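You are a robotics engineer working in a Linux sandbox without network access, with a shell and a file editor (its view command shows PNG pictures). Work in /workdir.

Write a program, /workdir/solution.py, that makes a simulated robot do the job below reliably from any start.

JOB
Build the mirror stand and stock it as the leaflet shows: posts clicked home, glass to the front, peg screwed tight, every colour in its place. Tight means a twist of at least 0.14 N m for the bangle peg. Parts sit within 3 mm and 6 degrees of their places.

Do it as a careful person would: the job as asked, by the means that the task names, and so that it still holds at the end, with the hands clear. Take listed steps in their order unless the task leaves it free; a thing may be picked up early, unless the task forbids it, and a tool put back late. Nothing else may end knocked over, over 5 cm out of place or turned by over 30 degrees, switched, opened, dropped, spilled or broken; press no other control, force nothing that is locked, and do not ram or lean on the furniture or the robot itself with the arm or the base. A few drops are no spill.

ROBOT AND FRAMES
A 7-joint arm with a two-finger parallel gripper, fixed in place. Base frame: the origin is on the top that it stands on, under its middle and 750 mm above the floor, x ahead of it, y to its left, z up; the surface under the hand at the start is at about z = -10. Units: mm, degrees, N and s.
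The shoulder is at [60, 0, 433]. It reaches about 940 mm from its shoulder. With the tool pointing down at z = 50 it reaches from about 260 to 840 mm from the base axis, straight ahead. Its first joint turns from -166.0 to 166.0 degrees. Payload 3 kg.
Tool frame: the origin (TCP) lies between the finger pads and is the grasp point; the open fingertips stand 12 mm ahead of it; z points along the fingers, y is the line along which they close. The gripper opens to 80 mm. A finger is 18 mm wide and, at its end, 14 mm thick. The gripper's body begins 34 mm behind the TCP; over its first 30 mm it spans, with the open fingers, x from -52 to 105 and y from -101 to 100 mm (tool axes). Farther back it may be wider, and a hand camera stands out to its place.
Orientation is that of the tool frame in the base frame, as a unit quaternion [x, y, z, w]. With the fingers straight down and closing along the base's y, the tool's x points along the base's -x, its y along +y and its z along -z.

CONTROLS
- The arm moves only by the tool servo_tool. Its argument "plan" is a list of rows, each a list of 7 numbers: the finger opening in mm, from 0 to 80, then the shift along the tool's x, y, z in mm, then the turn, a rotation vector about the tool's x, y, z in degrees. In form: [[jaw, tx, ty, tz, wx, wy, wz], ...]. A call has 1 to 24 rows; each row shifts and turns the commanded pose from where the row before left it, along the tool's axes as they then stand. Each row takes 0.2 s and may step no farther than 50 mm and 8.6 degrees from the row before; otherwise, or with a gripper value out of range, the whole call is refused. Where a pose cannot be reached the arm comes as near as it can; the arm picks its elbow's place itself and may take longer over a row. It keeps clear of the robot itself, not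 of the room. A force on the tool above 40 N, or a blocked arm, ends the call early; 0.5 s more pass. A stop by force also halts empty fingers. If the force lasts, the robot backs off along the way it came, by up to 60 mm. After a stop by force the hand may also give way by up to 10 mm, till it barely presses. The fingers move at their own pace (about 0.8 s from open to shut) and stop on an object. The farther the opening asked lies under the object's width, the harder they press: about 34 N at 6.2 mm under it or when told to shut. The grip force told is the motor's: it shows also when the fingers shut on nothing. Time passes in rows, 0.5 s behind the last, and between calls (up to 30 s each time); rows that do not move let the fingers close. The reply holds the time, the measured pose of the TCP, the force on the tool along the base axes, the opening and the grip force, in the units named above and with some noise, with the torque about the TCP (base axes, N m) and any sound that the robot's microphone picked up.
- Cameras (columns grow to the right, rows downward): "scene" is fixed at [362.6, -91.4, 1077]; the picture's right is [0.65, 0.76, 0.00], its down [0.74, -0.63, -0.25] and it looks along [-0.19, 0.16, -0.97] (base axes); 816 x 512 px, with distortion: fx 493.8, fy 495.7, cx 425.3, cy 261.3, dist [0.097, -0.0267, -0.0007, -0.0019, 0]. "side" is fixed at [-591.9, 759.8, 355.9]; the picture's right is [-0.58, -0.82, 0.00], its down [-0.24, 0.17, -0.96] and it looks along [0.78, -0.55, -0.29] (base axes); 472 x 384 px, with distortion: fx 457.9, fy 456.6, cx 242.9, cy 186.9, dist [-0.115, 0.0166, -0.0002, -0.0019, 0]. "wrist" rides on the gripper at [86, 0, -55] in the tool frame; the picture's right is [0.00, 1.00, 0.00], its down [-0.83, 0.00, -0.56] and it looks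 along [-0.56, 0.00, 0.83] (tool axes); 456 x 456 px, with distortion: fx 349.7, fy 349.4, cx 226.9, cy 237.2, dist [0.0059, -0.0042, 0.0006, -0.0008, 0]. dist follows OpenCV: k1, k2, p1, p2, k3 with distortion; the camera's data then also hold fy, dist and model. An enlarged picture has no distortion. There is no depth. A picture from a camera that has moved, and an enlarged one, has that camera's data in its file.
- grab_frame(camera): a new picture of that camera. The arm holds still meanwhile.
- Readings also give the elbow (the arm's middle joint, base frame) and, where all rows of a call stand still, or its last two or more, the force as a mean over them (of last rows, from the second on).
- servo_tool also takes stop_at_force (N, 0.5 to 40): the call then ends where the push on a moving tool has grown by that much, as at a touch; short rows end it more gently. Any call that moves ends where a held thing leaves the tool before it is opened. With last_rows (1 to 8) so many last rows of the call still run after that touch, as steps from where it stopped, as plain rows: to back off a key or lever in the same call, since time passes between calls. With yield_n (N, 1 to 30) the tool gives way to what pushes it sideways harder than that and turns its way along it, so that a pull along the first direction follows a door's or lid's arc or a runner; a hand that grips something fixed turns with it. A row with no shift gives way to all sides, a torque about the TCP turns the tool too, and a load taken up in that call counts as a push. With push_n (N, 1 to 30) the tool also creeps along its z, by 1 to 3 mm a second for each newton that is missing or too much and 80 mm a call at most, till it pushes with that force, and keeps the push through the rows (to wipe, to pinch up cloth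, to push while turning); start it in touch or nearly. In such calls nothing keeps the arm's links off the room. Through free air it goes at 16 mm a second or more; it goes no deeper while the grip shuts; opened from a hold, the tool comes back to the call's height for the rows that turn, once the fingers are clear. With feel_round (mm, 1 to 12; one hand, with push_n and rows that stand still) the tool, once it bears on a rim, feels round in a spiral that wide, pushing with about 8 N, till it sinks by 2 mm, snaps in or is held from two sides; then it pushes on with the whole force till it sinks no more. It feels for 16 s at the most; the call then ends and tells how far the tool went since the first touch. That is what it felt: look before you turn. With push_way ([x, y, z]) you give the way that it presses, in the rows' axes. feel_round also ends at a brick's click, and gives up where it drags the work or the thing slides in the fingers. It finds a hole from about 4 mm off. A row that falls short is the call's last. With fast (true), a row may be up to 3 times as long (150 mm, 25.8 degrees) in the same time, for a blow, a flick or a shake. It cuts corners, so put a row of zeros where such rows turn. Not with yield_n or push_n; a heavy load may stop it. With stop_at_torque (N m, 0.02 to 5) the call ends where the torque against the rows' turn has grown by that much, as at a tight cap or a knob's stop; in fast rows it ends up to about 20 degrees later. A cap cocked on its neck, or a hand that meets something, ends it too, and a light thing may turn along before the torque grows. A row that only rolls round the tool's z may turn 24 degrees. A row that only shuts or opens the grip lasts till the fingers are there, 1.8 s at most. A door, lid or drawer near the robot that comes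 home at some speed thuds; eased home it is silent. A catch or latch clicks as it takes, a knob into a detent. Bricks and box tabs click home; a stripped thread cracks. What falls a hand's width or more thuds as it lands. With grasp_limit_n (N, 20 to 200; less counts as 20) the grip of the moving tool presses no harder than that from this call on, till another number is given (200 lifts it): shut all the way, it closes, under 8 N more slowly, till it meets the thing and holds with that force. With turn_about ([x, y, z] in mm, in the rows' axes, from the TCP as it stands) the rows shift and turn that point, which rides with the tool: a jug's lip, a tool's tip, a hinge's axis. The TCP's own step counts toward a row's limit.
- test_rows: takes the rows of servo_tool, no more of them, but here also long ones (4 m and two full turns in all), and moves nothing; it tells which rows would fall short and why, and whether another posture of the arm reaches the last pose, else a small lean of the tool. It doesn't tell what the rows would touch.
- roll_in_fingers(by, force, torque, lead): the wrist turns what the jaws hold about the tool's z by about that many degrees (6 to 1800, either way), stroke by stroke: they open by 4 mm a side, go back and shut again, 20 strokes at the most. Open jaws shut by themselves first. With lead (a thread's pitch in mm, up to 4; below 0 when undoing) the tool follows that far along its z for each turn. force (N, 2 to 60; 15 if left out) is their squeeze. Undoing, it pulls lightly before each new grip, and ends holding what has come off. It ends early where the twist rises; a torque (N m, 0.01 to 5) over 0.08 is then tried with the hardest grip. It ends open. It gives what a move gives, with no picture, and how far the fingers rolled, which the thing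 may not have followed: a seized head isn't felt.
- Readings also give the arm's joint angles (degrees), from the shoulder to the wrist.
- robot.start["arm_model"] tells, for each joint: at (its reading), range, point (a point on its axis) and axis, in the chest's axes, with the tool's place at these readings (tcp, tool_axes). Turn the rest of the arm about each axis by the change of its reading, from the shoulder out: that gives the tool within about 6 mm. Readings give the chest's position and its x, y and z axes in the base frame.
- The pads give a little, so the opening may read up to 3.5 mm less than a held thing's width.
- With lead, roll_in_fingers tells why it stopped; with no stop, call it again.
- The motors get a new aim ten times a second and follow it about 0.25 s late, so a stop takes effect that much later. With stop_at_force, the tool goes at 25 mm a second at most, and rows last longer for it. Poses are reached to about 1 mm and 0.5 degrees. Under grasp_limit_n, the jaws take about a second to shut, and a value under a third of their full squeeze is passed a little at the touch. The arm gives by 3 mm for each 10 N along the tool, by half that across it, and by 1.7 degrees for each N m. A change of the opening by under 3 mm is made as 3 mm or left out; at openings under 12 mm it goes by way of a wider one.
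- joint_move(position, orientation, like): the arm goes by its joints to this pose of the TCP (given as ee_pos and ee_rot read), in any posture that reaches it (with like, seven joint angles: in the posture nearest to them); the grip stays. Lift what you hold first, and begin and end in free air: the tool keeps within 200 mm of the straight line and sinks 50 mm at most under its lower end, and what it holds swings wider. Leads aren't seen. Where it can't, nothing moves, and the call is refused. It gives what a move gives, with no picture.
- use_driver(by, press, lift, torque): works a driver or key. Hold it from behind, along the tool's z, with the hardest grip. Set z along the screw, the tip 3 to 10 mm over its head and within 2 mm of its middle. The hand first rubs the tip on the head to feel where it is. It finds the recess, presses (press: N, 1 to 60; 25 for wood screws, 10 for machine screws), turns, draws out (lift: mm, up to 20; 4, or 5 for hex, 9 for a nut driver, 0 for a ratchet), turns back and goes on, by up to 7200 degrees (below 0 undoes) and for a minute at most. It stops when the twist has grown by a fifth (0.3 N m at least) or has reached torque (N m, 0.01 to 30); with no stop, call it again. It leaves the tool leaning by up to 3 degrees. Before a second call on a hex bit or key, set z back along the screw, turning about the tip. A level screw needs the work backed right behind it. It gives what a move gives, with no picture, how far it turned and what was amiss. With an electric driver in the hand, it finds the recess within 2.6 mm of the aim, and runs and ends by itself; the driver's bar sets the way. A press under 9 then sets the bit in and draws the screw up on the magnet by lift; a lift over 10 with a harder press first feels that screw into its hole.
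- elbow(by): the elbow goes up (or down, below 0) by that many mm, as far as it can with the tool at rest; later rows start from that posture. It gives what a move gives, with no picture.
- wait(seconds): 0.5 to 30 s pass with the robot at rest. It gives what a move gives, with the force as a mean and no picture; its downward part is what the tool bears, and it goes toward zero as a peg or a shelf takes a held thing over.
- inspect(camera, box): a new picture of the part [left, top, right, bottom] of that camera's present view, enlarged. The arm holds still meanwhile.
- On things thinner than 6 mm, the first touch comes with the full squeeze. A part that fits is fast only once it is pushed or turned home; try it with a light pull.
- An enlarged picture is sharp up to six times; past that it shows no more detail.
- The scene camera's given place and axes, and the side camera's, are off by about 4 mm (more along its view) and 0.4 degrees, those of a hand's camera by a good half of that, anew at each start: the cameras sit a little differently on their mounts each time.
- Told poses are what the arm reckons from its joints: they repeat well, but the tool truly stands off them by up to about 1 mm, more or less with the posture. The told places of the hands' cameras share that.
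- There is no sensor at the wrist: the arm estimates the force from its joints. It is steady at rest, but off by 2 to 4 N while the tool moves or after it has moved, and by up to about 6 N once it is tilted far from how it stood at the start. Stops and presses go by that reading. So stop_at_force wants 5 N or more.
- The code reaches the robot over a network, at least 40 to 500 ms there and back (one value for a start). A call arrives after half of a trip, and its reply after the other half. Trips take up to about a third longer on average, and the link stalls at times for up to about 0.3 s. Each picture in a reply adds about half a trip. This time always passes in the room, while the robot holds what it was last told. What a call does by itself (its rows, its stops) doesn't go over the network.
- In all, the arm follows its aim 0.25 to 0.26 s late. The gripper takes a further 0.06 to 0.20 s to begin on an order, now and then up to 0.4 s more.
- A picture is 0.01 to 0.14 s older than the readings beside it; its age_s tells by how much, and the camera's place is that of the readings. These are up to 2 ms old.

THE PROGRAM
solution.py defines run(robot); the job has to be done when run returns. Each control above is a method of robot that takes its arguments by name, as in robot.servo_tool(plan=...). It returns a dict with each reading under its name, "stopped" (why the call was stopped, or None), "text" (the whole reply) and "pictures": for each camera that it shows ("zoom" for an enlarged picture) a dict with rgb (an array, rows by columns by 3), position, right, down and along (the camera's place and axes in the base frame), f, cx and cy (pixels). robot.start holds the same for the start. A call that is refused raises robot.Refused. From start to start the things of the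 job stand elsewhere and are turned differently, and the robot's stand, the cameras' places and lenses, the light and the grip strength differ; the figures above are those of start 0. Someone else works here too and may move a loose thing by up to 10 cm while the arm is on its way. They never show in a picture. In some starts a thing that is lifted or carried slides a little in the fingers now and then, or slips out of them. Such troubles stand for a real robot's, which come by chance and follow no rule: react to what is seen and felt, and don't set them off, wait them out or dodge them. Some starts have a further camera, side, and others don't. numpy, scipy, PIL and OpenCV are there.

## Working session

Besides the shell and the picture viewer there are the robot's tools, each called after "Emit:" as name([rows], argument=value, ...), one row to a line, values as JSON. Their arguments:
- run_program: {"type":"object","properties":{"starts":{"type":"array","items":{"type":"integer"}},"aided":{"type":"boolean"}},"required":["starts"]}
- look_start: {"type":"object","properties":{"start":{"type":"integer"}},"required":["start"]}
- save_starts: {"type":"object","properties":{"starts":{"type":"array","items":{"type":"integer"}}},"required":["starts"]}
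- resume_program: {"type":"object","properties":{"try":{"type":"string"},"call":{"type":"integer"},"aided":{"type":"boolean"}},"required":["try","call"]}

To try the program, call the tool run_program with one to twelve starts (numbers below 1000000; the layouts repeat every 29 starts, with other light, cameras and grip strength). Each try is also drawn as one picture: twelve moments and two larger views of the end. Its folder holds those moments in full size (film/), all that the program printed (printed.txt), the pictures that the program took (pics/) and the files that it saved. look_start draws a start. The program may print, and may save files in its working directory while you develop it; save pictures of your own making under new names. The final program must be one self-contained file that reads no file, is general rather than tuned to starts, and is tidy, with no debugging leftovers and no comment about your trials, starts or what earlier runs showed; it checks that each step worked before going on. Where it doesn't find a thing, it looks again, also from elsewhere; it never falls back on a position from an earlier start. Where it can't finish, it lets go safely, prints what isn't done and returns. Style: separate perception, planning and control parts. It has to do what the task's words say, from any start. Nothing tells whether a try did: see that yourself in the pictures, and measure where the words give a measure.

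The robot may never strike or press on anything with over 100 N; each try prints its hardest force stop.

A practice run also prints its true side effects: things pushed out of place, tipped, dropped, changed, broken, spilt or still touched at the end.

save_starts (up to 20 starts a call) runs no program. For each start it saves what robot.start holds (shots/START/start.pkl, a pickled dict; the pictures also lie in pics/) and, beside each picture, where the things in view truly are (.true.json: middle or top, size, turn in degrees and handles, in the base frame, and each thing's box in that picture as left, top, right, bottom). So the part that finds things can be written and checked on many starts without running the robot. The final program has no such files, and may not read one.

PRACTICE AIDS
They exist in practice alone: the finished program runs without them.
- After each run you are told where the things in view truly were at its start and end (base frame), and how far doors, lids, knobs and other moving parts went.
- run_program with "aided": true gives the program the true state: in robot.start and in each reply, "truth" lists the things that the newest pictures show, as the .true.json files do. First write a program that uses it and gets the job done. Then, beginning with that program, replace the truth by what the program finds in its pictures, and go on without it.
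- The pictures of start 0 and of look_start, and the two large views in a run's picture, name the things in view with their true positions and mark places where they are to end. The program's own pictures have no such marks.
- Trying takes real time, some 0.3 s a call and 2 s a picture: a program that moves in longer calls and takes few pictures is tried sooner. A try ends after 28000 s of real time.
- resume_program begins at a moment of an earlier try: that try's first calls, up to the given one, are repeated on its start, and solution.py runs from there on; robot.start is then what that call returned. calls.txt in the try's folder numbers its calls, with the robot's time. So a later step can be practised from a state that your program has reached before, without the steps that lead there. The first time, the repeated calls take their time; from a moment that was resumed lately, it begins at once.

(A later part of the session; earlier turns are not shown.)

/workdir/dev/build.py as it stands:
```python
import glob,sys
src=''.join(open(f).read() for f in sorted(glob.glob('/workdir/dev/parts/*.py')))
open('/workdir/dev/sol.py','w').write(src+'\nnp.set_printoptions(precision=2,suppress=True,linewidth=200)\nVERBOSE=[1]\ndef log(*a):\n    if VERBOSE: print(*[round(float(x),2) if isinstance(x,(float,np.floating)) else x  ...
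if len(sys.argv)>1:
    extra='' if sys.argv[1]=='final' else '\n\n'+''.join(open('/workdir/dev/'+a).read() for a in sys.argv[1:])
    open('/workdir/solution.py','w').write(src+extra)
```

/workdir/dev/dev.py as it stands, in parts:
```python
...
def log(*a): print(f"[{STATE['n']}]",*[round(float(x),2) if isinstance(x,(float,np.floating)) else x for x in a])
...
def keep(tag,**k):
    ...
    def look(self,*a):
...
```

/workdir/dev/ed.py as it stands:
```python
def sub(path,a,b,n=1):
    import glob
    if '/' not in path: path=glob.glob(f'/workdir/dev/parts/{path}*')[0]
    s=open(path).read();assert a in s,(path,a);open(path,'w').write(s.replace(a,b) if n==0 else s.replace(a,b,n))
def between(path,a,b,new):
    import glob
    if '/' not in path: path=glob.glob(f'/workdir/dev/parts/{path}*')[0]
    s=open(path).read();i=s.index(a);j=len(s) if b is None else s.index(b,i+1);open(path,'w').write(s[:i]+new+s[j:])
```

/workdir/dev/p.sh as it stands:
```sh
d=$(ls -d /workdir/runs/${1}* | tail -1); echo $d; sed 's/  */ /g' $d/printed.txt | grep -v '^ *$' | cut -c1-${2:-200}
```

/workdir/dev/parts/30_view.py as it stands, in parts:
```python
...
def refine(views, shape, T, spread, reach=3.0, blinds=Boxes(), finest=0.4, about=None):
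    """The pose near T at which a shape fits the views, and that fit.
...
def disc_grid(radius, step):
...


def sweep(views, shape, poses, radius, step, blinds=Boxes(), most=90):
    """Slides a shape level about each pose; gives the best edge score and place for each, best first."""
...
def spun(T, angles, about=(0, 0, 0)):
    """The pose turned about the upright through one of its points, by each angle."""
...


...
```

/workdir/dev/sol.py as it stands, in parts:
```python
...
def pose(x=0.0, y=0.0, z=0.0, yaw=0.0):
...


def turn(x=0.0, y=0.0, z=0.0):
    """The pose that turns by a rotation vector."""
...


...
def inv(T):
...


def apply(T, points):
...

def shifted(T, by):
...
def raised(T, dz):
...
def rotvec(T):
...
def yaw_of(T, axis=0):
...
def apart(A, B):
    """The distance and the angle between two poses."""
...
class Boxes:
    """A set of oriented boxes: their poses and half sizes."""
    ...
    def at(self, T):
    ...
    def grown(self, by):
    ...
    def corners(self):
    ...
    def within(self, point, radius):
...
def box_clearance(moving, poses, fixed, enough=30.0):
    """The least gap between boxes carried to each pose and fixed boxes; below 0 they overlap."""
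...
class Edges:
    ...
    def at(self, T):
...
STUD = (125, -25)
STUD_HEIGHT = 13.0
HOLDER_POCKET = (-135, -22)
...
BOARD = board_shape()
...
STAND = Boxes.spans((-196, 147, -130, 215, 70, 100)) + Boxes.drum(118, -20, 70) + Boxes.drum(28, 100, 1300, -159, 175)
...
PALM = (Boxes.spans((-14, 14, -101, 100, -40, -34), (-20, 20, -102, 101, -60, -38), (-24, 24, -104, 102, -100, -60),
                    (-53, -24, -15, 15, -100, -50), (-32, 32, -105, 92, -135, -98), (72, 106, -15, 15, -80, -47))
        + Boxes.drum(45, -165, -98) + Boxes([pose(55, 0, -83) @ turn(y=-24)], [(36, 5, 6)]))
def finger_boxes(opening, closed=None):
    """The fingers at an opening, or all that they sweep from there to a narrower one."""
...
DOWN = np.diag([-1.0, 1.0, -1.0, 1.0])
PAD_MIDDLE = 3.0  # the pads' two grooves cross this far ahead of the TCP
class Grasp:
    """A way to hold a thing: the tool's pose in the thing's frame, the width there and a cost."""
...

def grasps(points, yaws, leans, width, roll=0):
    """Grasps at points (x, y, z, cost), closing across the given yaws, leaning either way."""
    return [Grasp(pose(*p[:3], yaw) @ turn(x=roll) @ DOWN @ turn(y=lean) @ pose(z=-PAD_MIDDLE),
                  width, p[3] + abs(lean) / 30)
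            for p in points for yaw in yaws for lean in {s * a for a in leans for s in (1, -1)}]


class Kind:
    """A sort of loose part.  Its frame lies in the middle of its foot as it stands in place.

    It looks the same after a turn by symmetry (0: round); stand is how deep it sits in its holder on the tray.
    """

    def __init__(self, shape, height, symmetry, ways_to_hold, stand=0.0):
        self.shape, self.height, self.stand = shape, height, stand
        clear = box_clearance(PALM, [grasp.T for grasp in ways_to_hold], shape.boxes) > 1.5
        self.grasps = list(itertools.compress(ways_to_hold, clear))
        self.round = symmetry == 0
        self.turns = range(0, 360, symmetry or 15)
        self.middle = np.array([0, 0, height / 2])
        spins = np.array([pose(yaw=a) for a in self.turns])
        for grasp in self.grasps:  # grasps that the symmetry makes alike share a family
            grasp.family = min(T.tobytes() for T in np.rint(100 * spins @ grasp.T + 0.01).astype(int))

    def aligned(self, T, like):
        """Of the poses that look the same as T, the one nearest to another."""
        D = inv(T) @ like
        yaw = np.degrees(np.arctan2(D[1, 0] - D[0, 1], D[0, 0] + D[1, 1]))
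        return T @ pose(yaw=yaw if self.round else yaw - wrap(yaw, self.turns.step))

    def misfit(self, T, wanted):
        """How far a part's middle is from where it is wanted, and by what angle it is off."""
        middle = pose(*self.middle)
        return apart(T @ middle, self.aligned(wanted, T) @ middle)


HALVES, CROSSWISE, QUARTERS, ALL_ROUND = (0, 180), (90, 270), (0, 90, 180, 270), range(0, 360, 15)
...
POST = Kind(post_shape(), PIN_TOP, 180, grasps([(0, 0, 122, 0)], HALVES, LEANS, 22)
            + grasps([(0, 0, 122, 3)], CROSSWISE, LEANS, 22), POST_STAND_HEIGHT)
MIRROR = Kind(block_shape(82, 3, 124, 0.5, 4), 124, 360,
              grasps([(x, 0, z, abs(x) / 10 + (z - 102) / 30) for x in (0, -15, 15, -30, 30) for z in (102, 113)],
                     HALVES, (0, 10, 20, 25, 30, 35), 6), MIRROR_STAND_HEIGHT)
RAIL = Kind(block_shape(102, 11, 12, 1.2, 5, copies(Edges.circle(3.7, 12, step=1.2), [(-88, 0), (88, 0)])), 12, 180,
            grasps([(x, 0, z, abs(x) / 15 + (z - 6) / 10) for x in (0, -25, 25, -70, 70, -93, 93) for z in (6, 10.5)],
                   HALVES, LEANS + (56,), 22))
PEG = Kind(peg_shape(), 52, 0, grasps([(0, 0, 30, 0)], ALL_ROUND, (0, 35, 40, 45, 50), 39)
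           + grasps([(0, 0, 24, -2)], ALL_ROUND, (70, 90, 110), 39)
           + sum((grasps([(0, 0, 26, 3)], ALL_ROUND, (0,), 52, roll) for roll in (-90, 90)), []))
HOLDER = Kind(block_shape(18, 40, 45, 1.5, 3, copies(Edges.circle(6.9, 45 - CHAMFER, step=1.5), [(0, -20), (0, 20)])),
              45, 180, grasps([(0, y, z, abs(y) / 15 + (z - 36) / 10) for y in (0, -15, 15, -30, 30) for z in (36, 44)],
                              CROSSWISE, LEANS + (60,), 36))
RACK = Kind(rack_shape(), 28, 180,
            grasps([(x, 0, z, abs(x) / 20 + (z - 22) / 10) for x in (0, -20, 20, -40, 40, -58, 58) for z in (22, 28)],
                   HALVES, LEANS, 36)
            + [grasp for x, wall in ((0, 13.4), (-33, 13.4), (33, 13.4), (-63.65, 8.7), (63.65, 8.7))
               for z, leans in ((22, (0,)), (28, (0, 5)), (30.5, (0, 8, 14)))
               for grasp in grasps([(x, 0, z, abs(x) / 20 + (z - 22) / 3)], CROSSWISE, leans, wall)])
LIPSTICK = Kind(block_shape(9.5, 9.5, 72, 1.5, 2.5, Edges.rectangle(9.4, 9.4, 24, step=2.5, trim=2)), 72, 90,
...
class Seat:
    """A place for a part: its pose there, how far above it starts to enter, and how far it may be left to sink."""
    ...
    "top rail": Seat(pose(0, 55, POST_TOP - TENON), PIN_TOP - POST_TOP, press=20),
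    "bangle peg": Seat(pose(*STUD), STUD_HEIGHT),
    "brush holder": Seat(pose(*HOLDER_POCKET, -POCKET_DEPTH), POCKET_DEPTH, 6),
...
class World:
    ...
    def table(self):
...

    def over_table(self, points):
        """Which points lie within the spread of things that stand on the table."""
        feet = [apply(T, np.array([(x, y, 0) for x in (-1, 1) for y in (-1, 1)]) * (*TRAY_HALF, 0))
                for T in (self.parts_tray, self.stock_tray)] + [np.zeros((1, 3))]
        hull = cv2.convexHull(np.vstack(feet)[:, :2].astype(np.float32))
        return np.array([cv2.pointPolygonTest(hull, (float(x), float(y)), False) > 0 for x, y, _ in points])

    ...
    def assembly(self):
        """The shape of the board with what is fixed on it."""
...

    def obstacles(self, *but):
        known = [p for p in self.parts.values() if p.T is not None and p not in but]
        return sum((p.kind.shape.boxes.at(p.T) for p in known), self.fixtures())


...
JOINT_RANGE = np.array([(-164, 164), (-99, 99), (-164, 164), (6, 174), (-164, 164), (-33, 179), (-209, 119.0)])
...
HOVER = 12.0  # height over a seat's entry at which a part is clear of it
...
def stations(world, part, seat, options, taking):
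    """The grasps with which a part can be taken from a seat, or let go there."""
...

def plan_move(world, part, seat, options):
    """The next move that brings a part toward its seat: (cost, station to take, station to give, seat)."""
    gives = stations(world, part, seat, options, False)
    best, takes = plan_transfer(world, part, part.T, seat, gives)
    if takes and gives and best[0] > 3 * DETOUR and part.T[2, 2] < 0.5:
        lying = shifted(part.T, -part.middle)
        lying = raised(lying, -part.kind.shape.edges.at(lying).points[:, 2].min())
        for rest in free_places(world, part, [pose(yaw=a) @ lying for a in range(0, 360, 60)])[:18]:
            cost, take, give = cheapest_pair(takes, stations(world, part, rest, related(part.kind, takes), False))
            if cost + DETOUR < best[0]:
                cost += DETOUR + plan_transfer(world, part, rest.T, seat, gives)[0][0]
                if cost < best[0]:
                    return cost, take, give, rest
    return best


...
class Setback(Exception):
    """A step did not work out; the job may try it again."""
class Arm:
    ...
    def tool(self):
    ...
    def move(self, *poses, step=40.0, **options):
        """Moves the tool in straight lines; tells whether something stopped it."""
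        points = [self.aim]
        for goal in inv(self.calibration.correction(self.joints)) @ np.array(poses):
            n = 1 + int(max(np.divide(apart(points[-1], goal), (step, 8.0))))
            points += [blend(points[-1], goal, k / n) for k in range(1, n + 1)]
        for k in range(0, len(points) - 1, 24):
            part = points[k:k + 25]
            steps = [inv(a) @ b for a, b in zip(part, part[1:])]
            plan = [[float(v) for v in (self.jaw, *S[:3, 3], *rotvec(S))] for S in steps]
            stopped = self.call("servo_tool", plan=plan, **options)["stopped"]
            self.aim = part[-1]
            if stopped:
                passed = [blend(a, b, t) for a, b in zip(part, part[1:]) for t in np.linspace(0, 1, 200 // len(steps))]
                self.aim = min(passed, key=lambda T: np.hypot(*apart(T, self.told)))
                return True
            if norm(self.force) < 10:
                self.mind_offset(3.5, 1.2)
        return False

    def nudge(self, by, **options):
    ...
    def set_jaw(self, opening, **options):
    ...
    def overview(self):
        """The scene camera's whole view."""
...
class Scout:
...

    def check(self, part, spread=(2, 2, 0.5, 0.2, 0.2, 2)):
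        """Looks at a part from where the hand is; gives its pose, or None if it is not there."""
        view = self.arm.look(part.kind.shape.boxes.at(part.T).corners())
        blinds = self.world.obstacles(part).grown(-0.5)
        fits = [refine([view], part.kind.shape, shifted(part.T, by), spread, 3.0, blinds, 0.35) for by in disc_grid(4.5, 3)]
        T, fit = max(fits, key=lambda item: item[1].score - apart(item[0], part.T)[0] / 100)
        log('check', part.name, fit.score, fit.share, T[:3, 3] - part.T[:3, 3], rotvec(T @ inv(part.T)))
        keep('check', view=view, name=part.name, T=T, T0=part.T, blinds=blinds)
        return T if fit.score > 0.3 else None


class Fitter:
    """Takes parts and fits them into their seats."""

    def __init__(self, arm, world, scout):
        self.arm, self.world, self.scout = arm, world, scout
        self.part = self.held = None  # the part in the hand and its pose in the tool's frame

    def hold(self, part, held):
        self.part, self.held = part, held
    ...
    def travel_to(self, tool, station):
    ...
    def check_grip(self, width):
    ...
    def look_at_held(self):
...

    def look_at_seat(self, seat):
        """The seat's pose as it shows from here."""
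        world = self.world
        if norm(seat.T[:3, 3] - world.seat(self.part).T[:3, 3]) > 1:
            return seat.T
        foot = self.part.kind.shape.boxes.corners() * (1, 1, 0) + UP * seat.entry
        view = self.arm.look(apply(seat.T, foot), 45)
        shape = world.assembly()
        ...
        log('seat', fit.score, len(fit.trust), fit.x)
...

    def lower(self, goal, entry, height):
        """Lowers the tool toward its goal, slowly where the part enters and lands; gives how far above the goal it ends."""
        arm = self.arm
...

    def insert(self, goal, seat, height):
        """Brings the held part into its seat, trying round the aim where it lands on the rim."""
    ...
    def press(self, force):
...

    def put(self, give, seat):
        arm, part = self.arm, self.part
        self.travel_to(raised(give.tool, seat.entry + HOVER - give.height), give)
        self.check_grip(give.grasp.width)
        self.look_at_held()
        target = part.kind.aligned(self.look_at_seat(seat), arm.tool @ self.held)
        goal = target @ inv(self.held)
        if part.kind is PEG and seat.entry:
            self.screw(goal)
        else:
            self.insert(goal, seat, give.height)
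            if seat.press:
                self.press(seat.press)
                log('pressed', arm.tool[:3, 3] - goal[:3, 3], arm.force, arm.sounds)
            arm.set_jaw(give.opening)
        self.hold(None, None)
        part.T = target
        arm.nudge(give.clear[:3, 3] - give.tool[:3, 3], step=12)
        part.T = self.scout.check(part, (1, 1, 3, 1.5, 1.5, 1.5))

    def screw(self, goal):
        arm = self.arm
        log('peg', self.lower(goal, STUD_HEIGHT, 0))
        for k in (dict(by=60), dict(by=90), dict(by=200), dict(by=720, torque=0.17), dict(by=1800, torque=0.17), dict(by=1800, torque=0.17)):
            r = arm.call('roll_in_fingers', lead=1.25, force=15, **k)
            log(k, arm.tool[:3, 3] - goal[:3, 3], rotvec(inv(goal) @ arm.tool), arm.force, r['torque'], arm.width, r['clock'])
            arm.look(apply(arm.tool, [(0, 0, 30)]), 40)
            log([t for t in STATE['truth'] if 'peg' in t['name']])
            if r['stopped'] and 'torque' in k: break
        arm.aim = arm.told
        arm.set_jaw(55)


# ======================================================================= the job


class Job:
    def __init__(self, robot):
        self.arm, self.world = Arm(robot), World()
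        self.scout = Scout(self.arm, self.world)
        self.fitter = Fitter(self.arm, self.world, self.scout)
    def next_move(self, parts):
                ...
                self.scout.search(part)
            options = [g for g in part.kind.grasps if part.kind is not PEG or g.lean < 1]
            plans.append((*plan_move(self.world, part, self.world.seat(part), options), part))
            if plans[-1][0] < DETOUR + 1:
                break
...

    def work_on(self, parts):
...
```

Emit:
resume_program(try="011_start16", call=46, aided=true)

```text
start 16: the program ran to its end; ended at 273 s after 43 calls; force stops 1, the hardest at 54 N; side effects: mirror base tipped; bangle post is still touched; picture: runs/014_start16/film.png
truly, at the start (base frame, mm): mirror middle [344.0, 345.0, 65.0], turned -90.0 degrees; top rail middle [159.0, 343.0, 17.0], turned -90.0 degrees; bangle middle [400.0, -374.0, 11.0], turned -87.0 degrees; lipstick rack middle [218.0, -289.0, 17.0], turned -87.0 degrees; brush holder middle [247.0, -398.0, 25.0], turned -87.0 degrees; red lipstick middle [296.0, -353.0, 39.0], turned -98.0 degrees; pink lipstick middle [279.0, -318.0, 39.0], turned 174.0 degrees; orange lipstick middle [334.0, -358.0, 39.0], turned -87.0 degrees; purple lipstick middle [390.0, -447.0, 33.0], turned 113.0 degrees; teal nail polish middle [338.0, -238.0, 36.0], turned -87.0 degrees; yellow nail polish middle [292.0, -224.0, 36.0], turned -75.0 degrees; black powder brush middle [403.0, -234.0, 64.0], turned -87.0 degrees; white blusher brush middle [406.0, -289.0, 64.0], turned -87.0 degrees; grooved post middle [244.0, 404.0, 77.0], turned -90.0 degrees; grooved post middle [244.0, 344.0, 77.0], turned -90.0 degrees; bangle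 peg middle [245.0, 274.0, 29.0], turned 90.0 degrees
truly, at the end (base frame, mm): mirror middle [344.0, 345.0, 65.0], turned -90.0 degrees; top rail middle [159.0, 343.0, 17.0], turned -90.0 degrees; bangle middle [400.0, -374.0, 11.0], turned -87.0 degrees; lipstick rack middle [218.0, -289.0, 17.0], turned -87.0 degrees; red lipstick middle [296.0, -353.0, 39.0], turned -98.0 degrees; pink lipstick middle [279.0, -318.0, 39.0], turned 174.0 degrees; orange lipstick middle [334.0, -358.0, 39.0], turned -87.0 degrees; purple lipstick middle [390.0, -447.0, 33.0], turned 113.0 degrees; teal nail polish middle [338.0, -238.0, 36.0], turned -87.0 degrees; yellow nail polish middle [292.0, -224.0, 36.0], turned -75.0 degrees; black powder brush middle [402.0, -234.0, 64.0], turned -87.0 degrees; white blusher brush middle [406.0, -289.0, 64.0], turned -87.0 degrees; grooved post middle [244.0, 404.0, 77.0], turned -90.0 degrees; grooved post middle [244.0, 344.0, 77.0], turned -90.0 degrees; bangle peg middle [425.0, -263.0, 305.0], turned -41.0 degrees; mirror base middle [428.0, -261.0, 174.0], turned -129.0 degrees
                                                                                                                                                                                                                                                                                                                                                                                                                                                                                                                                                                                                                                                                                                                                                                                                                                                                                                                                                                                                                                                                                                                                                                                                                                                                                                            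                                                                                                                                                                                                                                                                                                                                                                                                                                                                                                                                                                                                                                                                                                                                                                                                                                                                                                                                                                                                
open: ['first post', 'second post', 'mirror', 'top rail', 'bangle peg', 'brush holder', 'lipstick rack', 'red lipstick', 'pink lipstick', 'orange lipstick', 'purple lipstick', 'teal nail polish', 'yellow nail polish', 'bangle', 'black powder brush', 'white blusher brush'] 222 s
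```

```bash
cd /workdir && sh dev/p.sh 014 230
```

```text
/workdir/runs/014_start16
[46] MARK 48 s
[46] == bangle peg 0.46 0.73 lean 0.0 [ 0. 0. 33.] h 0.0 [ 57.18 37.14 -2.37 156.97 -5.86 -14.16 -179.03] [ -66.08 36.34 18.63 151.13 -118.53 12.44 -145.18]
[49] check bangle peg 0.82 1.0 [-1.95 1.2 -0.37] [-0.06 -0.03 -0.23]
[50] offset [ 0.96 -0.07 -0.17] [ 0.09 -0.03 0.1 ]
[52] at grasp False [-0.23 -1.04 -0.3 ] [ 0.19 -0.05 0.14]
[53] grip 39.5 39 40.6 [-3.09 -0.59 0.96]
[57] held 0.89 [-0.27 -0.16 -0.2 ] [-0.01 -0.05 0.01]
[58] seat 0.9 69 [-0.21 -0.43 -0.09 0. -0. 0.03]
[59] offset [1.02 0.36 0.58] [-0.12 -0.08 0. ]
[60] above [-0.54 -0.14 18.29] [-0.15 -0.01 -0. ] [-2.2 -0.3 0. ]
[61] enter False [-0.22 0.24 7.12] [-2.5 -1.9 2. ]
[62] down True [-0.1 0.14 5.33] [-2.8 -1.6 -1.8]
[62] peg 5.33
[63] < roll_in_fingers None {'fingers rolled': 60.0, 'strokes': 1}
[63] {'by': 60} [-0.05 0.79 7.31] [-3.74 -2.83 59.71] [-4.16 -0.51 1.65] [-0.05, -0.31, 0.12] 60.4 128.3
[64] [{'name': 'bangle peg', 'centre': [300.0, -124.0, 49.0], 'size': [40.0, 40.0, 52.0], 'yaw': 6.0, 'tilt': 0, 'foot_top_z': [23.0, 75.0]}]
[65] < roll_in_fingers None {'fingers rolled': 90.0, 'strokes': 2}
[65] {'by': 90} [-0.39 0.03 7.55] [ -6.07 0.54 149.82] [-3.7 -0.69 1.77] [0.05, -0.27, 0.1] 59.9 136.6
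[66] [{'name': 'bangle peg', 'centre': [301.0, -124.0, 48.0], 'size': [40.0, 40.0, 52.0], 'yaw': -84.0, 'tilt': 0, 'foot_top_z': [22.0, 74.0]}]
[67] < roll_in_fingers None {'fingers rolled': 200.0, 'strokes': 3}
[67] {'by': 200} [-0.21 -0.3 6.74] [ -6.12 2.65 169.82] [-1.82 -0.33 0.16] [0.04, 0.02, 0.07] 58.9 157.2
[68] [{'name': 'bangle peg', 'centre': [300.0, -126.0, 48.0], 'size': [40.0, 40.0, 52.0], 'yaw': 76.0, 'tilt': 0, 'foot_top_z': [22.0, 74.0]}]
[69] < roll_in_fingers None {'fingers rolled': 720.0, 'strokes': 6}
[69] {'by': 720, 'torque': 0.17} [ 0.18 -6.47 3.13] [ -5.54 1.91 169.63] [-3.8 -0.37 0.38] [-0.02, -0.19, 0.19] 59.1 216.0
[70] [{'name': 'bangle peg', 'centre': [300.0, -131.0, 45.0], 'size': [40.0, 40.0, 52.0], 'yaw': 76.0, 'tilt': 0, 'foot_top_z': [19.0, 71.0]}]
[71] < roll_in_fingers the twist at the wrist rose to the torque asked for {'fingers rolled': 42.0, 'strokes': 2}
[71] {'by': 1800, 'torque': 0.17} [-0.83 -6.73 2.75] [ -6.03 0.64 168.12] [-2.31 -0.88 0.67] [0.11, -0.2, 0.13] 59.6 231.3
[72] [{'name': 'bangle peg', 'centre': [300.0, -131.0, 45.0], 'size': [40.0, 40.0, 52.0], 'yaw': 17.0, 'tilt': 0, 'foot_top_z': [19.0, 71.0]}]
[75] check bangle peg 0.95 1.0 [-0.77 -6.83 1.51] [ 0.2 0. -0.07]
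[75] placed bangle peg False 7.55 0.2
[75] MARK 185 s
[75] == bangle peg 0.73 0.73 lean 0.0 [ 0. 0. 33.] h 0.0 [ 8.47 35.64 -16.83 150.83 117.71 11.21 23.04] [ -66.08 36.34 18.63 151.13 -118.53 12.44 -145.18]
[80] check bangle peg 0.9 1.0 [-1.42 0.15 -0.83] [-0.1 0.04 -0.16]
[81] offset [-0.21 1.75 1.19] [ 0.14 -0.03 0.25]
[82] offset [-0.3 -0.04 -0.22] [ 0.17 -0.13 0.11]
[83] at grasp False [-0.54 0.42 0.72] [ 0.19 -0.1 0.14]
[84] grip 39.7 39 41.1 [-5.04 -3.41 2.09]
[89] < servo_tool stopped in row 11: the force on the tool passed its limit at 54 N (the readings are from after the stop); the commanded pose is now the measured one {'stops so far': '1, the hardest at 54 N'}
Setback: the arm was stopped on its way
ENDED holding
[89] MARK 222 s
open: ['first post', 'second post', 'mirror', 'top rail', 'bangle peg', 'brush holder', 'lipstick rack', 'red lipstick', 'pink lipstick', 'orange lipstick', 'purple lipstick', 'teal nail polish', 'yellow nail polish', 'bangle', 'b
```

```bash
cd /workdir
python3 - <<'E'
import sys;sys.path.insert(0,'dev')
from ed import *
between('64','    def screw(',None,'''    def screw(self, goal):
        arm = self.arm
        h = self.lower(goal, STUD_HEIGHT, 0)
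        top = raised(goal, h - 0.5)
        def show(t): log(t, arm.tool[:3, 3] - goal[:3, 3], yaw_of(inv(goal) @ arm.tool), arm.force, arm.reading['torque'], arm.width)
        for k in range(16):
            stopped = arm.move(top @ pose(z=0.31, yaw=90), stop_at_torque=0.15)
            show(('stroke', k, stopped))
            if k == 11: break
            arm.set_jaw(48)
            arm.move(top)
            arm.set_jaw(0)
        arm.set_jaw(48)
        arm.move(top)
        arm.set_jaw(0)
        for a in range(3, 160, 3):
            arm.move(top @ pose(yaw=a))
            show(a)
            if a % 30 == 0:
                arm.look(apply(arm.tool, [(0, 0, 30)]), 140)
                log([(t['centre'], t['yaw']) for t in STATE['truth'] if 'peg' in t['name'] or 'base' in t['name']])
        arm.set_jaw(55)
''')
E
cat > dev/x3.py <<'E'
def run(robot):
    job=Job(robot)
    job.work_on([job.world.parts['bangle peg']])
    job.arm.overview()
E
python3 dev/build.py x3.py dev.py
```

```text
(no output)
```

Emit:
resume_program(try="011_start16", call=46, aided=true)

```text
start 16: the program ran to its end; ended at 261 s after 126 calls; force stops 0; side effects: none; picture: runs/015_start16/film.png
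truly, at the start (base frame, mm): mirror middle [344.0, 345.0, 65.0], turned -90.0 degrees; top rail middle [159.0, 343.0, 17.0], turned -90.0 degrees; bangle middle [400.0, -374.0, 11.0], turned -87.0 degrees; lipstick rack middle [218.0, -289.0, 17.0], turned -87.0 degrees; brush holder middle [247.0, -398.0, 25.0], turned -87.0 degrees; red lipstick middle [296.0, -353.0, 39.0], turned -98.0 degrees; pink lipstick middle [279.0, -318.0, 39.0], turned 174.0 degrees; orange lipstick middle [334.0, -358.0, 39.0], turned -87.0 degrees; purple lipstick middle [390.0, -447.0, 33.0], turned 113.0 degrees; teal nail polish middle [338.0, -238.0, 36.0], turned -87.0 degrees; yellow nail polish middle [292.0, -224.0, 36.0], turned -75.0 degrees; black powder brush middle [403.0, -234.0, 64.0], turned -87.0 degrees; white blusher brush middle [406.0, -289.0, 64.0], turned -87.0 degrees; grooved post middle [244.0, 404.0, 77.0], turned -90.0 degrees; grooved post middle [244.0, 344.0, 77.0], turned -90.0 degrees; bangle peg middle [245.0, 274.0, 29.0], turned 90.0 degrees
truly, at the end (base frame, mm): mirror middle [344.0, 345.0, 65.0], turned -90.0 degrees; top rail middle [159.0, 343.0, 17.0], turned -90.0 degrees; bangle middle [400.0, -374.0, 11.0], turned -87.0 degrees; lipstick rack middle [218.0, -289.0, 17.0], turned -87.0 degrees; brush holder middle [247.0, -398.0, 25.0], turned -87.0 degrees; red lipstick middle [296.0, -353.0, 39.0], turned -98.0 degrees; pink lipstick middle [279.0, -318.0, 39.0], turned 174.0 degrees; orange lipstick middle [334.0, -358.0, 39.0], turned -87.0 degrees; purple lipstick middle [390.0, -447.0, 33.0], turned 113.0 degrees; teal nail polish middle [338.0, -238.0, 36.0], turned -87.0 degrees; yellow nail polish middle [292.0, -224.0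, 36.0], turned -75.0 degrees; black powder brush middle [403.0, -234.0, 64.0], turned -87.0 degrees; white blusher brush middle [406.0, -289.0, 64.0], turned -87.0 degrees; grooved post middle [244.0, 404.0, 77.0], turned -90.0 degrees; grooved post middle [244.0, 344.0, 77.0], turned -90.0 degrees; bangle peg middle [303.0, -126.0, 46.0], turned -101.0 degrees
                                                                                                                                                                                                                                                                                                                                                                                                                                                                                                                                                                                                                                                                                                                                                                                                                                                                                                                                                                                                                                                                                                                                                                                                                                                                                                                                                                                                                                                                                                                                                                                                                                                                                                                                                                                                                                                                                                                                                                                                                                                                                                                   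                                                                                                                                                                                         
open: ['first post', 'second post', 'mirror', 'top rail', 'bangle peg', 'brush holder', 'lipstick rack', 'red lipstick', 'pink lipstick', 'orange lipstick', 'purple lipstick', 'teal nail polish', 'yellow nail polish', 'bangle', 'black powder brush', 'white blusher brush'] 170 s
```

```bash
cd /workdir && sh dev/p.sh 015 130
```

```text
/workdir/runs/015_start16
[46] == bangle peg 0.46 0.73 lean 0.0 [ 0. 0. 33.] h 0.0 [ 57.18 37.14 -2.37 156.97 -5.86 -14.16 -179.03] [ -66.08 36.34 18.63 151
[49] check bangle peg 0.83 1.0 [-1.96 1.18 -0.4 ] [-0.06 -0.02 -0.2 ]
[50] offset [ 0.98 -0.05 -0.13] [ 0.09 -0.03 0.1 ]
[52] at grasp False [ 0.08 -1.32 -0.14] [ 0.18 -0.05 0.14]
[53] grip 39.5 39 40.6 [-2.85 0.14 0.92]
[57] held 0.88 [-0.34 -0.09 -0.25] [-0.16 -0.06 0.01]
[58] seat 0.9 69 [-0.32 -0.24 -0.19 0. -0. 0.03]
[59] offset [0.4 0.75 0.02] [-0.21 0.15 -0. ]
[60] offset [ 0.06 -0.25 -0.27] [ 0.21 -0.06 0. ]
[60] above [ 0.01 -0.21 17.72] [ 0.15 0.18 -0. ] [-3.1 -1.4 0.5]
[61] enter False [0.72 0.37 7.65] [-1.9 -1.9 2.6]
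[62] down True [ 0.37 -0.03 4.86] [-3.1 -1.2 3.3]
[63] < servo_tool stopped in row 5: the torque grew by the amount asked; the commanded pose is now the measured one {}
[63] ('stroke', 0, True) [ 0.55 -0.21 4.83] 22.69 [-3.2 -0.6 2. ] [0.07, -0.18, 0.11] 39.3
[67] < servo_tool stopped in row 4: the torque grew by the amount asked; the commanded pose is now the measured one {}
[67] ('stroke', 1, True) [ 0.74 -0.3 4.52] 21.08 [-2.6 0.4 1.8] [-0.05, -0.18, 0.14] 39.3
[71] ('stroke', 2, False) [ 1.44 -1.43 4.28] 90.57 [-3.3 -3.3 1.7] [-0.07, -0.41, 0.13] 39.3
[75] < servo_tool stopped in row 3: the torque grew by the amount asked; the commanded pose is now the measured one {}
[75] ('stroke', 3, True) [ 0.69 -0.65 4.97] 7.02 [-2.5 -1.2 1.4] [0.12, -0.21, 0.12] 39.2
[79] ('stroke', 4, False) [ 1.86 -1.27 4.4 ] 90.07 [0.3 0.6 1.5] [-0.05, -0.23, 0.2] 39.9
[83] < servo_tool stopped in row 3: the torque grew by the amount asked; the commanded pose is now the measured one {}
[83] ('stroke', 5, True) [ 1.23 -1.29 5.21] 16.11 [-3.4 -0.5 1.2] [0.02, -0.19, 0.09] 39.9
[87] < servo_tool stopped in row 12: the torque grew by the amount asked; the commanded pose is now the measured one {}
[87] ('stroke', 6, True) [ 1.74 -1.14 5.07] 81.96 [-2.8 -1.4 0.9] [0.27, -0.2, 0.04] 39.2
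[91] < servo_tool stopped in row 7: the torque grew by the amount asked; the commanded pose is now the measured one {}
[91] ('stroke', 7, True) [ 1.67 -1.1 4.91] 39.56 [-3.8 -1.8 1.7] [0.0, -0.19, 0.26] 39.9
[95] ('stroke', 8, False) [ 1.87 -1.37 4.9 ] 90.07 [-1.9 -0.3 3.8] [-0.01, 0.02, 0.11] 40.0
[99] ('stroke', 9, False) [ 1.87 -1.47 4.7 ] 89.91 [-0.5 1. 4.6] [-0.56, 0.41, 0.2] 40.0
[103] ('stroke', 10, False) [ 1.86 -1.37 5.1 ] 89.91 [-2.3 0.2 4.4] [-0.38, 0.1, 0.13] 39.5
[107] ('stroke', 11, False) [ 1.87 -1.58 5. ] 90.17 [0. 1.1 2.5] [-0.3, -0.24, 0.33] 39.3
[111] 3 [ 1.3 -1.06 4.97] 3.24 [-7.1 0.5 1.3] [0.0, -0.49, 0.05] 39.3
[112] 6 [ 1.43 -1.07 4.89] 5.97 [-6. 0.1 1.9] [0.2, -0.21, 0.07] 39.3
[113] 9 [ 1.43 -1.08 4.9 ] 9.0 [-6.1 0.3 4.2] [0.03, -0.35, 0.07] 39.3
[114] 12 [ 1.44 -1.09 4.91] 12.03 [-7.7 1.3 2.7] [0.0, -0.31, 0.1] 39.3
[115] 15 [ 1.46 -1.01 4.92] 14.96 [-7.2 0.4 0.8] [0.16, -0.14, 0.0] 39.3
[116] 18 [ 1.77 -1.11 4.93] 18.2 [-6. 1.1 1.3] [0.04, -0.22, -0.04] 39.3
[117] 21 [ 1.79 -1.12 4.94] 20.97 [-3.2 0.9 2.2] [-0.02, -0.21, 0.0] 39.3
[118] 24 [ 1.8 -1.13 4.95] 23.84 [-2.5 0.7 2.1] [-0.1, -0.31, 0.09] 39.2
[119] 27 [ 1.83 -1.07 4.88] 27.06 [-3.5 0.6 1.1] [-0.1, -0.37, 0.11] 39.2
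[120] 30 [ 1.84 -1.09 4.9 ] 30.16 [-3.5 -1.1 2.1] [0.14, -0.48, 0.11] 39.2
[121] [([303.0, -125.0, 46.0], 27.0)]
[122] 33 [ 1.85 -1.09 4.9 ] 33.02 [-3.8 -0.3 1.1] [0.0, -0.31, 0.18] 39.2
[123] 36 [ 1.77 -1.11 4.92] 36.23 [-3.6 -0.4 0.7] [-0.08, -0.34, 0.11] 39.2
[124] 39 [ 1.78 -1.12 4.93] 38.87 [-3.2 -0.2 0.3] [-0.14, -0.43, 0.11] 39.2
[125] 42 [ 1.79 -1.13 4.84] 41.86 [-3.2 -1.1 2.7] [-0.12, -0.37, 0.09] 39.2
[126] 45 [ 1.81 -1.05 4.85] 45.09 [-3.9 0.4 1.4] [-0.1, -0.43, 0.16] 39.2
[127] 48 [ 1.81 -1.06 4.85] 47.98 [-2.2 -0.5 1.3] [0.13, -0.32, 0.2] 39.2
[128] 51 [ 1.92 -1.07 4.86] 50.86 [-3.1 -1.7 1.8] [0.08, -0.33, 0.22] 39.2
[129] 54 [ 1.93 -1.08 4.87] 54.01 [-8.6 -0.4 2.9] [0.02, -0.53, 0.19] 39.2
[130] 57 [ 1.94 -1.1 4.88] 57.16 [-7.5 -0.1 1.7] [-0.02, -0.4, 0.18] 39.2
[131] 60 [ 2.07 -1.14 4.91] 60.0 [-4.5 -0.4 -0.1] [0.06, -0.35, 0.17] 39.2
[132] [([303.0, -125.0, 46.0], -3.0)]
[133] 63 [ 2.09 -1.15 4.82] 63.08 [-3.5 -0.6 0.1] [-0.01, -0.22, 0.19] 39.2
[134] 66 [ 2. -1.17 4.83] 65.81 [-2.3 -0.6 -3.6] [0.02, -0.17, 0.18] 39.2
[135] 69 [ 2.1 -1.18 4.84] 68.93 [-3.7 -0.7 -3.9] [0.05, -0.31, 0.16] 39.2
[136] 72 [ 2.31 -1.19 4.95] 72.08 [-2.5 -0.6 -3.7] [0.03, -0.22, 0.05] 39.2
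[137] 75 [ 2.32 -1.31 4.96] 74.87 [-2.9 0.9 -6.4] [-0.12, -0.23, 0.08] 39.2
[138] 78 [ 2.33 -1.32 4.97] 77.96 [-3.7 -0.1 -1.3] [0.1, -0.39, 0.08] 39.2
[139] 81 [ 2.34 -1.23 4.98] 81.09 [-2.9 -1.2 -3.4] [0.19, -0.34, 0.0] 39.2
[140] 84 [ 2.55 -1.35 4.99] 84.27 [-2.4 1. -4.8] [-0.04, -0.24, 0.07] 39.2
[141] 87 [ 2.58 -1.4 4.91] 86.84 [-2.9 -0.7 -2.6] [0.03, -0.31, 0.01] 39.2
[142] 90 [ 2.59 -1.41 4.92] 89.81 [-3.5 -0.3 -4.1] [0.01, -0.38, 0.01] 39.2
[143] [([304.0, -125.0, 46.0], -32.0)]
[144] 93 [ 2.6 -1.42 4.93] 92.84 [-3.6 0.3 -3.3] [-0.1, -0.33, 0.07] 39.2
[145] 96 [ 2.61 -1.54 4.94] 96.03 [-5.4 1.9 0.3] [-0.51, -0.36, 0.22] 39.2
[146] 99 [ 2.51 -1.55 4.95] 99.12 [-3.4 -0.5 -3.7] [0.1, -0.4, 0.29] 39.2
[147] 102 [ 2.52 -1.47 4.96] 102.17 [-2.3 0.6 -2.5] [0.01, -0.26, 0.28] 39.2
[148] 105 [ 2.63 -1.48 4.97] 104.88 [-2.3 -0.5 -1.7] [0.11, -0.17, 0.3] 39.2
[149] 108 [ 2.74 -1.5 4.97] 107.83 [-3.4 -0.5 -1.7] [0.01, -0.28, 0.34] 39.2
[150] 111 [ 2.74 -1.61 4.88] 111.18 [-2.5 0.2 0. ] [-0.11, -0.21, 0.35] 39.2
[151] 114 [ 2.77 -1.57 5.01] 114.2 [-4. -1.1 -4. ] [0.09, -0.39, 0.26] 39.2
[152] 117 [ 2.78 -1.68 4.92] 117.28 [-3.2 0.2 -3.2] [0.02, -0.28, 0.24] 39.2
[153] 120 [ 2.79 -1.6 4.92] 119.96 [-2.9 -1.4 -3.8] [0.18, -0.42, 0.23] 39.2
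[154] [([304.0, -126.0, 46.0], -62.0)]
[155] 123 [ 2.8 -1.62 4.93] 123.12 [-2.1 -0.9 -3.3] [0.14, -0.34, 0.27] 39.2
[156] 126 [ 2.8 -1.63 4.94] 126.04 [-3.6 1.5 -3.2] [0.0, -0.47, 0.23] 39.2
[157] 129 [ 2.91 -1.65 4.95] 129.13 [-3. 1.3 -3.6] [0.01, -0.38, 0.26] 39.2
[158] 132 [ 2.92 -1.66 4.86] 131.89 [-3.3 1.6 -3.7] [-0.11, -0.42, 0.26] 39.2
[159] 135 [ 2.83 -1.68 4.87] 135.06 [-2.7 -0.4 -3. ] [0.05, -0.14, 0.19] 39.2
[160] 138 [ 2.73 -1.8 4.87] 138.08 [-2.9 0.2 -2.4] [-0.13, -0.3, 0.14] 39.2
[161] 141 [ 2.56 -1.85 4.9 ] 141.21 [-3. 0.2 -3.5] [0.01, -0.29, 0.12] 39.2
[162] 144 [ 2.66 -1.86 4.9 ] 143.91 [-3.3 -0.9 -1.8] [0.19, -0.27, 0.07] 39.2
[163] 147 [ 2.46 -1.89 4.91] 146.96 [-5. -1.5 -3.2] [0.3, -0.27, 0.01] 39.2
[164] 150 [ 2.17 -1.9 4.92] 150.05 [-2.9 -1.5 -4.4] [0.34, -0.24, 0.06] 39.2
[165] [([303.0, -126.0, 46.0], -93.0)]
[166] 153 [ 2.28 -1.92 4.92] 152.98 [-1.9 -0.3 -2.9] [0.13, -0.22, 0.15] 39.2
[167] 156 [ 2.29 -1.94 4.93] 156.16 [-3.1 -1.8 -3.8] [0.33, -0.31, 0.16] 39.2
[168] 159 [ 2.09 -1.96 4.84] 158.98 [-4.9 -0.7 -3.7] [0.19, -0.47, 0.18] 39.2
[171] check bangle peg 0.95 1.0 [ 2.89 -1.94 2.3 ] [ 0.23 -0.16 0. ]
[171] placed bangle peg False 3.99 0.28
[172] MARK 170 s
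open: ['first post', 'second post', 'mirror', 'top rail', 'bangle peg', 'brush holder', 'lipstick rack', 'red lipstick', 'pink lip
```

```bash
cd /workdir && cat > solution.py <<'E'
import numpy as np
def run(robot):
    def go(jaw,rows,**k): return robot.servo_tool(plan=[[jaw,0,0,z,0,0,a] for z,a in rows],**k)
    def tr():
        r=robot.grab_frame(camera='wrist');t=r['truth']+robot.grab_frame(camera='side')['truth']
        print({x['name']:(x['centre'],x['yaw']) for x in t if 'peg' in x['name'] or 'base' in x['name']})
    go(48,[(0,0)]*2);go(48,[(0,-20)]*8);go(48,[(2,0)])
    for k in range(12):
        go(0,[(0,0)]*2);out=[]
        for i in range(6):
            r=go(0,[(0,5)]*3);out.append((r['torque'][2],r.get('heard','')) if r.get('heard') else r['torque'][2])
        a=go(48,[(0,0)]*2)
        print(k,out,'open',a['torque'][2],r['force'],a['force']);go(48,[(0,-22.5)]*4);tr()
        if r['torque'][2]-a['torque'][2]>.45: break
    print(' '*2600)
E
```

```text
(no output)
```

Emit:
resume_program(try="015_start16", call=168, aided=true)

```text
start 16: the program ran to its end; ended at 297 s after 36 calls; force stops 0; side effects: bangle post is still touched; picture: runs/016_start16/film.png
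truly, at the start (base frame, mm): mirror middle [344.0, 345.0, 65.0], turned -90.0 degrees; top rail middle [159.0, 343.0, 17.0], turned -90.0 degrees; bangle middle [400.0, -374.0, 11.0], turned -87.0 degrees; lipstick rack middle [218.0, -289.0, 17.0], turned -87.0 degrees; brush holder middle [247.0, -398.0, 25.0], turned -87.0 degrees; red lipstick middle [296.0, -353.0, 39.0], turned -98.0 degrees; pink lipstick middle [279.0, -318.0, 39.0], turned 174.0 degrees; orange lipstick middle [334.0, -358.0, 39.0], turned -87.0 degrees; purple lipstick middle [390.0, -447.0, 33.0], turned 113.0 degrees; teal nail polish middle [338.0, -238.0, 36.0], turned -87.0 degrees; yellow nail polish middle [292.0, -224.0, 36.0], turned -75.0 degrees; black powder brush middle [403.0, -234.0, 64.0], turned -87.0 degrees; white blusher brush middle [406.0, -289.0, 64.0], turned -87.0 degrees; grooved post middle [244.0, 404.0, 77.0], turned -90.0 degrees; grooved post middle [244.0, 344.0, 77.0], turned -90.0 degrees; bangle peg middle [245.0, 274.0, 29.0], turned 90.0 degrees
truly, at the end (base frame, mm): mirror middle [344.0, 345.0, 65.0], turned -90.0 degrees; top rail middle [159.0, 343.0, 17.0], turned -90.0 degrees; bangle middle [400.0, -374.0, 11.0], turned -87.0 degrees; lipstick rack middle [218.0, -289.0, 17.0], turned -87.0 degrees; brush holder middle [247.0, -398.0, 25.0], turned -87.0 degrees; red lipstick middle [296.0, -353.0, 39.0], turned -98.0 degrees; pink lipstick middle [279.0, -318.0, 39.0], turned 174.0 degrees; orange lipstick middle [334.0, -358.0, 39.0], turned -87.0 degrees; purple lipstick middle [390.0, -447.0, 33.0], turned 113.0 degrees; teal nail polish middle [338.0, -238.0, 36.0], turned -87.0 degrees; yellow nail polish middle [292.0, -224.0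, 36.0], turned -75.0 degrees; black powder brush middle [403.0, -234.0, 64.0], turned -87.0 degrees; white blusher brush middle [406.0, -289.0, 64.0], turned -87.0 degrees; grooved post middle [244.0, 404.0, 77.0], turned -90.0 degrees; grooved post middle [244.0, 344.0, 77.0], turned -90.0 degrees; bangle peg middle [298.0, -122.0, 45.0], turned 64.0 degrees
```

```bash
cd /workdir && sh dev/p.sh 016 150
```

```text
/workdir/runs/016_start16
0 [0.16, 0.13, 0.2, 0.13, 0.2, 0.16] open 0.18 [-5.8, -3.7, 1.5] [-3.2, -0.8, 0.6]
{'bangle peg': ([303.0, -126.0, 45.0], 168.0)}
1 [0.13, 0.23, 0.23, 0.26, 0.13, 0.34] open 0.18 [-5.0, -3.0, 0.4] [-3.2, 0.0, 1.4]
{'bangle peg': ([303.0, -126.0, 45.0], 78.0)}
2 [0.89, 1.12, 0.55, 0.96, 1.0, 0.81] open 0.16 [-4.9, -8.3, 6.1] [-2.8, -1.0, 1.3]
{'bangle peg': ([298.0, -122.0, 45.0], 64.0)}
```

```bash
cd /workdir
python3 - <<'E'
import sys;sys.path.insert(0,'dev')
from ed import *
between('20','def grasps(','class Kind','''def grasps(points, yaws, leans, width, roll=0):
    """Grasps with the hand at each yaw and leaning either way, at points (toward the camera, across, height, cost)."""
    return [Grasp(pose(yaw=yaw) @ pose(-p[0], *p[1:3]) @ turn(x=roll) @ DOWN @ turn(y=lean) @ pose(z=-PAD_MIDDLE),
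                  width, p[3] + abs(lean) / 30)
            for p in points for yaw in yaws for lean in {s * a for a in leans for s in (1, -1)}]


''')
sub('20','(x, 0, z, abs(x) / 10 + (z - 102) / 30) for x in (0, -15, 15, -30, 30)','(x, 0, z, abs(x - 15) / 10 + (z - 102) / 30) for x in (0, -15, 15, 30)')
sub('20','abs(x) / 15 + (z - 6) / 10','abs(x - 25) / 15 + (z - 6) / 10')
sub('20','(0, y, z, abs(y) / 15 + (z - 36) / 10) for y in','(x, 0, z, abs(x) / 15 + (z - 36) / 10) for x in')
sub('20','grasps([(x, 0, z, abs(x) / 20 + (z - 22) / 3)], CROSSWISE','grasps([(0, x, z, abs(x) / 20 + (z - 22) / 3)], CROSSWISE')
sub('20','"bangle peg": Seat(pose(*STUD), STUD_HEIGHT)','"bangle peg": Seat(pose(*STUD, STUD_COLLAR), STUD_HEIGHT - STUD_COLLAR)')
sub('20','STUD_HEIGHT = 13.0','STUD_HEIGHT, STUD_COLLAR, STUD_PITCH, STUD_TURNS = 13.0, 1.5, 1.15, 3')
sub('20','''    def over_table(''','''    def move_board(self, T):
        for part in self.parts.values():
            if part.placed:
                part.T = T @ inv(self.board) @ part.T
        self.board = T

    def over_table(''')
sub('20','''    def obstacles(self''','''    def loose_on_board(self):
        loose = [p for p in self.parts.values() if p.placed and p.kind not in (POST, RACK, HOLDER)]
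        return sum((p.kind.shape.boxes.at(p.T) for p in loose), Boxes())

    def obstacles(self''')
open('dev/parts/30_view.py','a').write('''

def fit_board(views, world, blinds, about, radius=15.0, angle=3.0):
    """The board's pose and how well it shows there; it is light and may have slid on the table."""
    shape = world.assembly()
    best, fit = refine(views, shape, world.board, (0.8, 0.8, 0, 0, 0, 0.2), 2.5, blinds, about=about)
    score, step = fit.score, 2 + radius / 30
    guesses = sweep(views, shape, spun(world.board, np.arange(-angle, angle + 0.1, step / 2.5)), radius, step, blinds, 200)
    for _, guess in guesses[:3]:
        slid_to, fit = refine(views, shape, guess, (3, 3, 0, 0, 0, 1), 1.5 * step, blinds, about=about)
        if fit.score > score + 0.06:
            best, score = slid_to, fit.score - 0.05
    return best, score
''')
sub('52','''def plan_move(world, part, seat, options):
    """The next move that brings a part toward its seat: (cost, station to take, station to give, seat)."""
    gives = stations(world, part, seat, options, False)
''','''def roll_range(tool, q, obstacles):
    """How far the hand is free to roll back and forth about its axis."""
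    hand, limits = PALM + finger_boxes(56), []
    for angles in np.outer((-1, 1), np.arange(0, 121, 5.0)):
        free = box_clearance(hand, [tool @ pose(yaw=a) for a in angles], obstacles + STAND, 8.0) > 6
        free &= (q[6] + angles > JOINT_RANGE[6, 0] + 5) & (q[6] + angles < JOINT_RANGE[6, 1] - 5)
        limits.append(angles[max(np.cumprod(free).sum() - 1, 0)])
    return limits


def screwing_stations(world, part, seat):
    """The stations at which the hand stands along the thread and has room for its strokes."""
    found = stations(world, part, seat, [g for g in part.kind.grasps if g.lean < 1], False)
    obstacles = world.obstacles(part).within(seat.T[:3, 3], 300)
    for station in found:
        station.cost += 100 / max(np.ptp(roll_range(station.tool, station.q, obstacles)), 1)
    return found


def plan_move(world, part, seat):
    """The next move that brings a part toward its seat: (cost, station to take, station to give, seat)."""
    gives = screwing_stations(world, part, seat) if part.kind is PEG else stations(world, part, seat, part.kind.grasps, False)
''')
between('70','            options = [g','            if plans[-1]','            plans.append((*plan_move(self.world, part, self.world.seat(part)), part))\n')
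sub('60','''            if stopped:
                passed =''','''            if stopped and "measured" in stopped:
                self.aim = self.told
            elif stopped:
                passed =''')
sub('60','''self.told)))
                return True
''','''self.told)))
            if stopped:
                return True
''')
between('62','    def check(',None,'''    def track_board(self, points, blinds=Boxes()):
        """Brings the board's pose up to date by a look from where the hand is; tells whether it showed."""
        world = self.world
        view = self.arm.look(points, 70)
        blinds = (blinds + world.loose_on_board() + self.load.at(view.tool)).grown(1.0)
        board, score = fit_board([view], world, blinds, points.mean(0))
        log('board', score, board[:3, 3] - world.board[:3, 3], yaw_of(inv(world.board) @ board))
        keep('seat', view=view, T=board, T0=world.board, blinds=blinds, shape=world.assembly())
        if score > 0.45:
            world.move_board(board)
        return score > 0.45

    def check(self, part, spread=(2, 2, 0.5, 0.2, 0.2, 2)):
        """Looks at a part from where the hand is; gives its pose, or None if it is not there."""
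        view = self.arm.look(part.kind.shape.boxes.at(part.T).corners())
        blinds = self.world.obstacles(part).grown(-0.5)
        fits = [refine([view], part.kind.shape, shifted(part.T, by), spread, 3.0, blinds, 0.35) for by in disc_grid(4.5, 3)]
        T, fit = max(fits, key=lambda item: item[1].score - apart(item[0], part.T)[0] / 100)
        log('check', part.name, fit.score, fit.share, T[:3, 3] - part.T[:3, 3], rotvec(T @ inv(part.T)))
        keep('check', view=view, name=part.name, T=T, T0=part.T, blinds=blinds)
        return T if fit.score > 0.3 else None
''')
between('64','    def look_at_seat','    def lower(','')
between('64','    def put(',None,'''    def put(self, give, seat):
        arm, world, scout, part = self.arm, self.world, self.scout, self.part
        on_board = np.allclose(seat.T, world.seat(part).T)
        self.travel_to(raised(give.tool, seat.entry + HOVER - give.height), give)
        self.check_grip(give.grasp.width)
        foot = apply(seat.T, part.kind.shape.boxes.corners() * (1, 1, 0))
        if on_board:
            scout.track_board(foot)
            seat = world.seat(part)
        self.look_at_held()
        target = part.kind.aligned(seat.T, arm.tool @ self.held)
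        goal = target @ inv(self.held)
        self.insert(goal, seat, give.height)
        if part.kind is PEG and on_board:
            self.screw()
        elif seat.press:
            self.press(seat.press)
            log('pressed', arm.tool[:3, 3] - goal[:3, 3], arm.force, arm.sounds)
        arm.set_jaw(give.opening)
        self.hold(None, None)
        part.T = target
        arm.nudge(give.clear[:3, 3] - give.tool[:3, 3], step=12)
        if on_board:
            before = world.board
            scout.track_board(foot, part.kind.shape.boxes.at(target))
            part.T = world.board @ inv(before) @ target
        part.T = scout.check(part, (1, 1, 3, 1.5, 1.5, 1.5))

    def screw(self):
        """Turns the peg stroke by stroke till the twist, as it falls away when the fingers open, is enough."""
        arm = self.arm
        start, turned = arm.tool, 0.0
        low, high = roll_range(start, arm.joints, self.world.obstacles())
        log('range', low, high)
        while turned < 360 * (STUD_TURNS + 3) and high > low:
            begin = yaw_of(inv(start) @ arm.tool)
            end = start @ pose(z=STUD_PITCH * min((turned + high - begin) / 360, STUD_TURNS), yaw=high)
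            if arm.move(end, stop_at_torque=SCREW_TWIST):
                arm.move(arm.tool @ pose(yaw=1.5))
            turned += yaw_of(inv(start) @ arm.tool) - begin
            twisting = arm.reading["torque"][2]
            arm.set_jaw(52)
            log('stroke', turned, twisting, twisting - arm.reading["torque"][2], arm.tool[:3, 3] - start[:3, 3])
            if twisting - arm.reading["torque"][2] > 1.5 * TIGHT:
                return
            arm.move(end @ pose(yaw=low - high))
            arm.set_jaw(0)
        raise Setback("the bangle peg does not get tight")
''')
sub('64','class Fitter:','TIGHT, SCREW_TWIST = 0.14, 0.36  # N m\n\n\nclass Fitter:')
E
python3 dev/build.py dev.py
```

```text
(no output)
```

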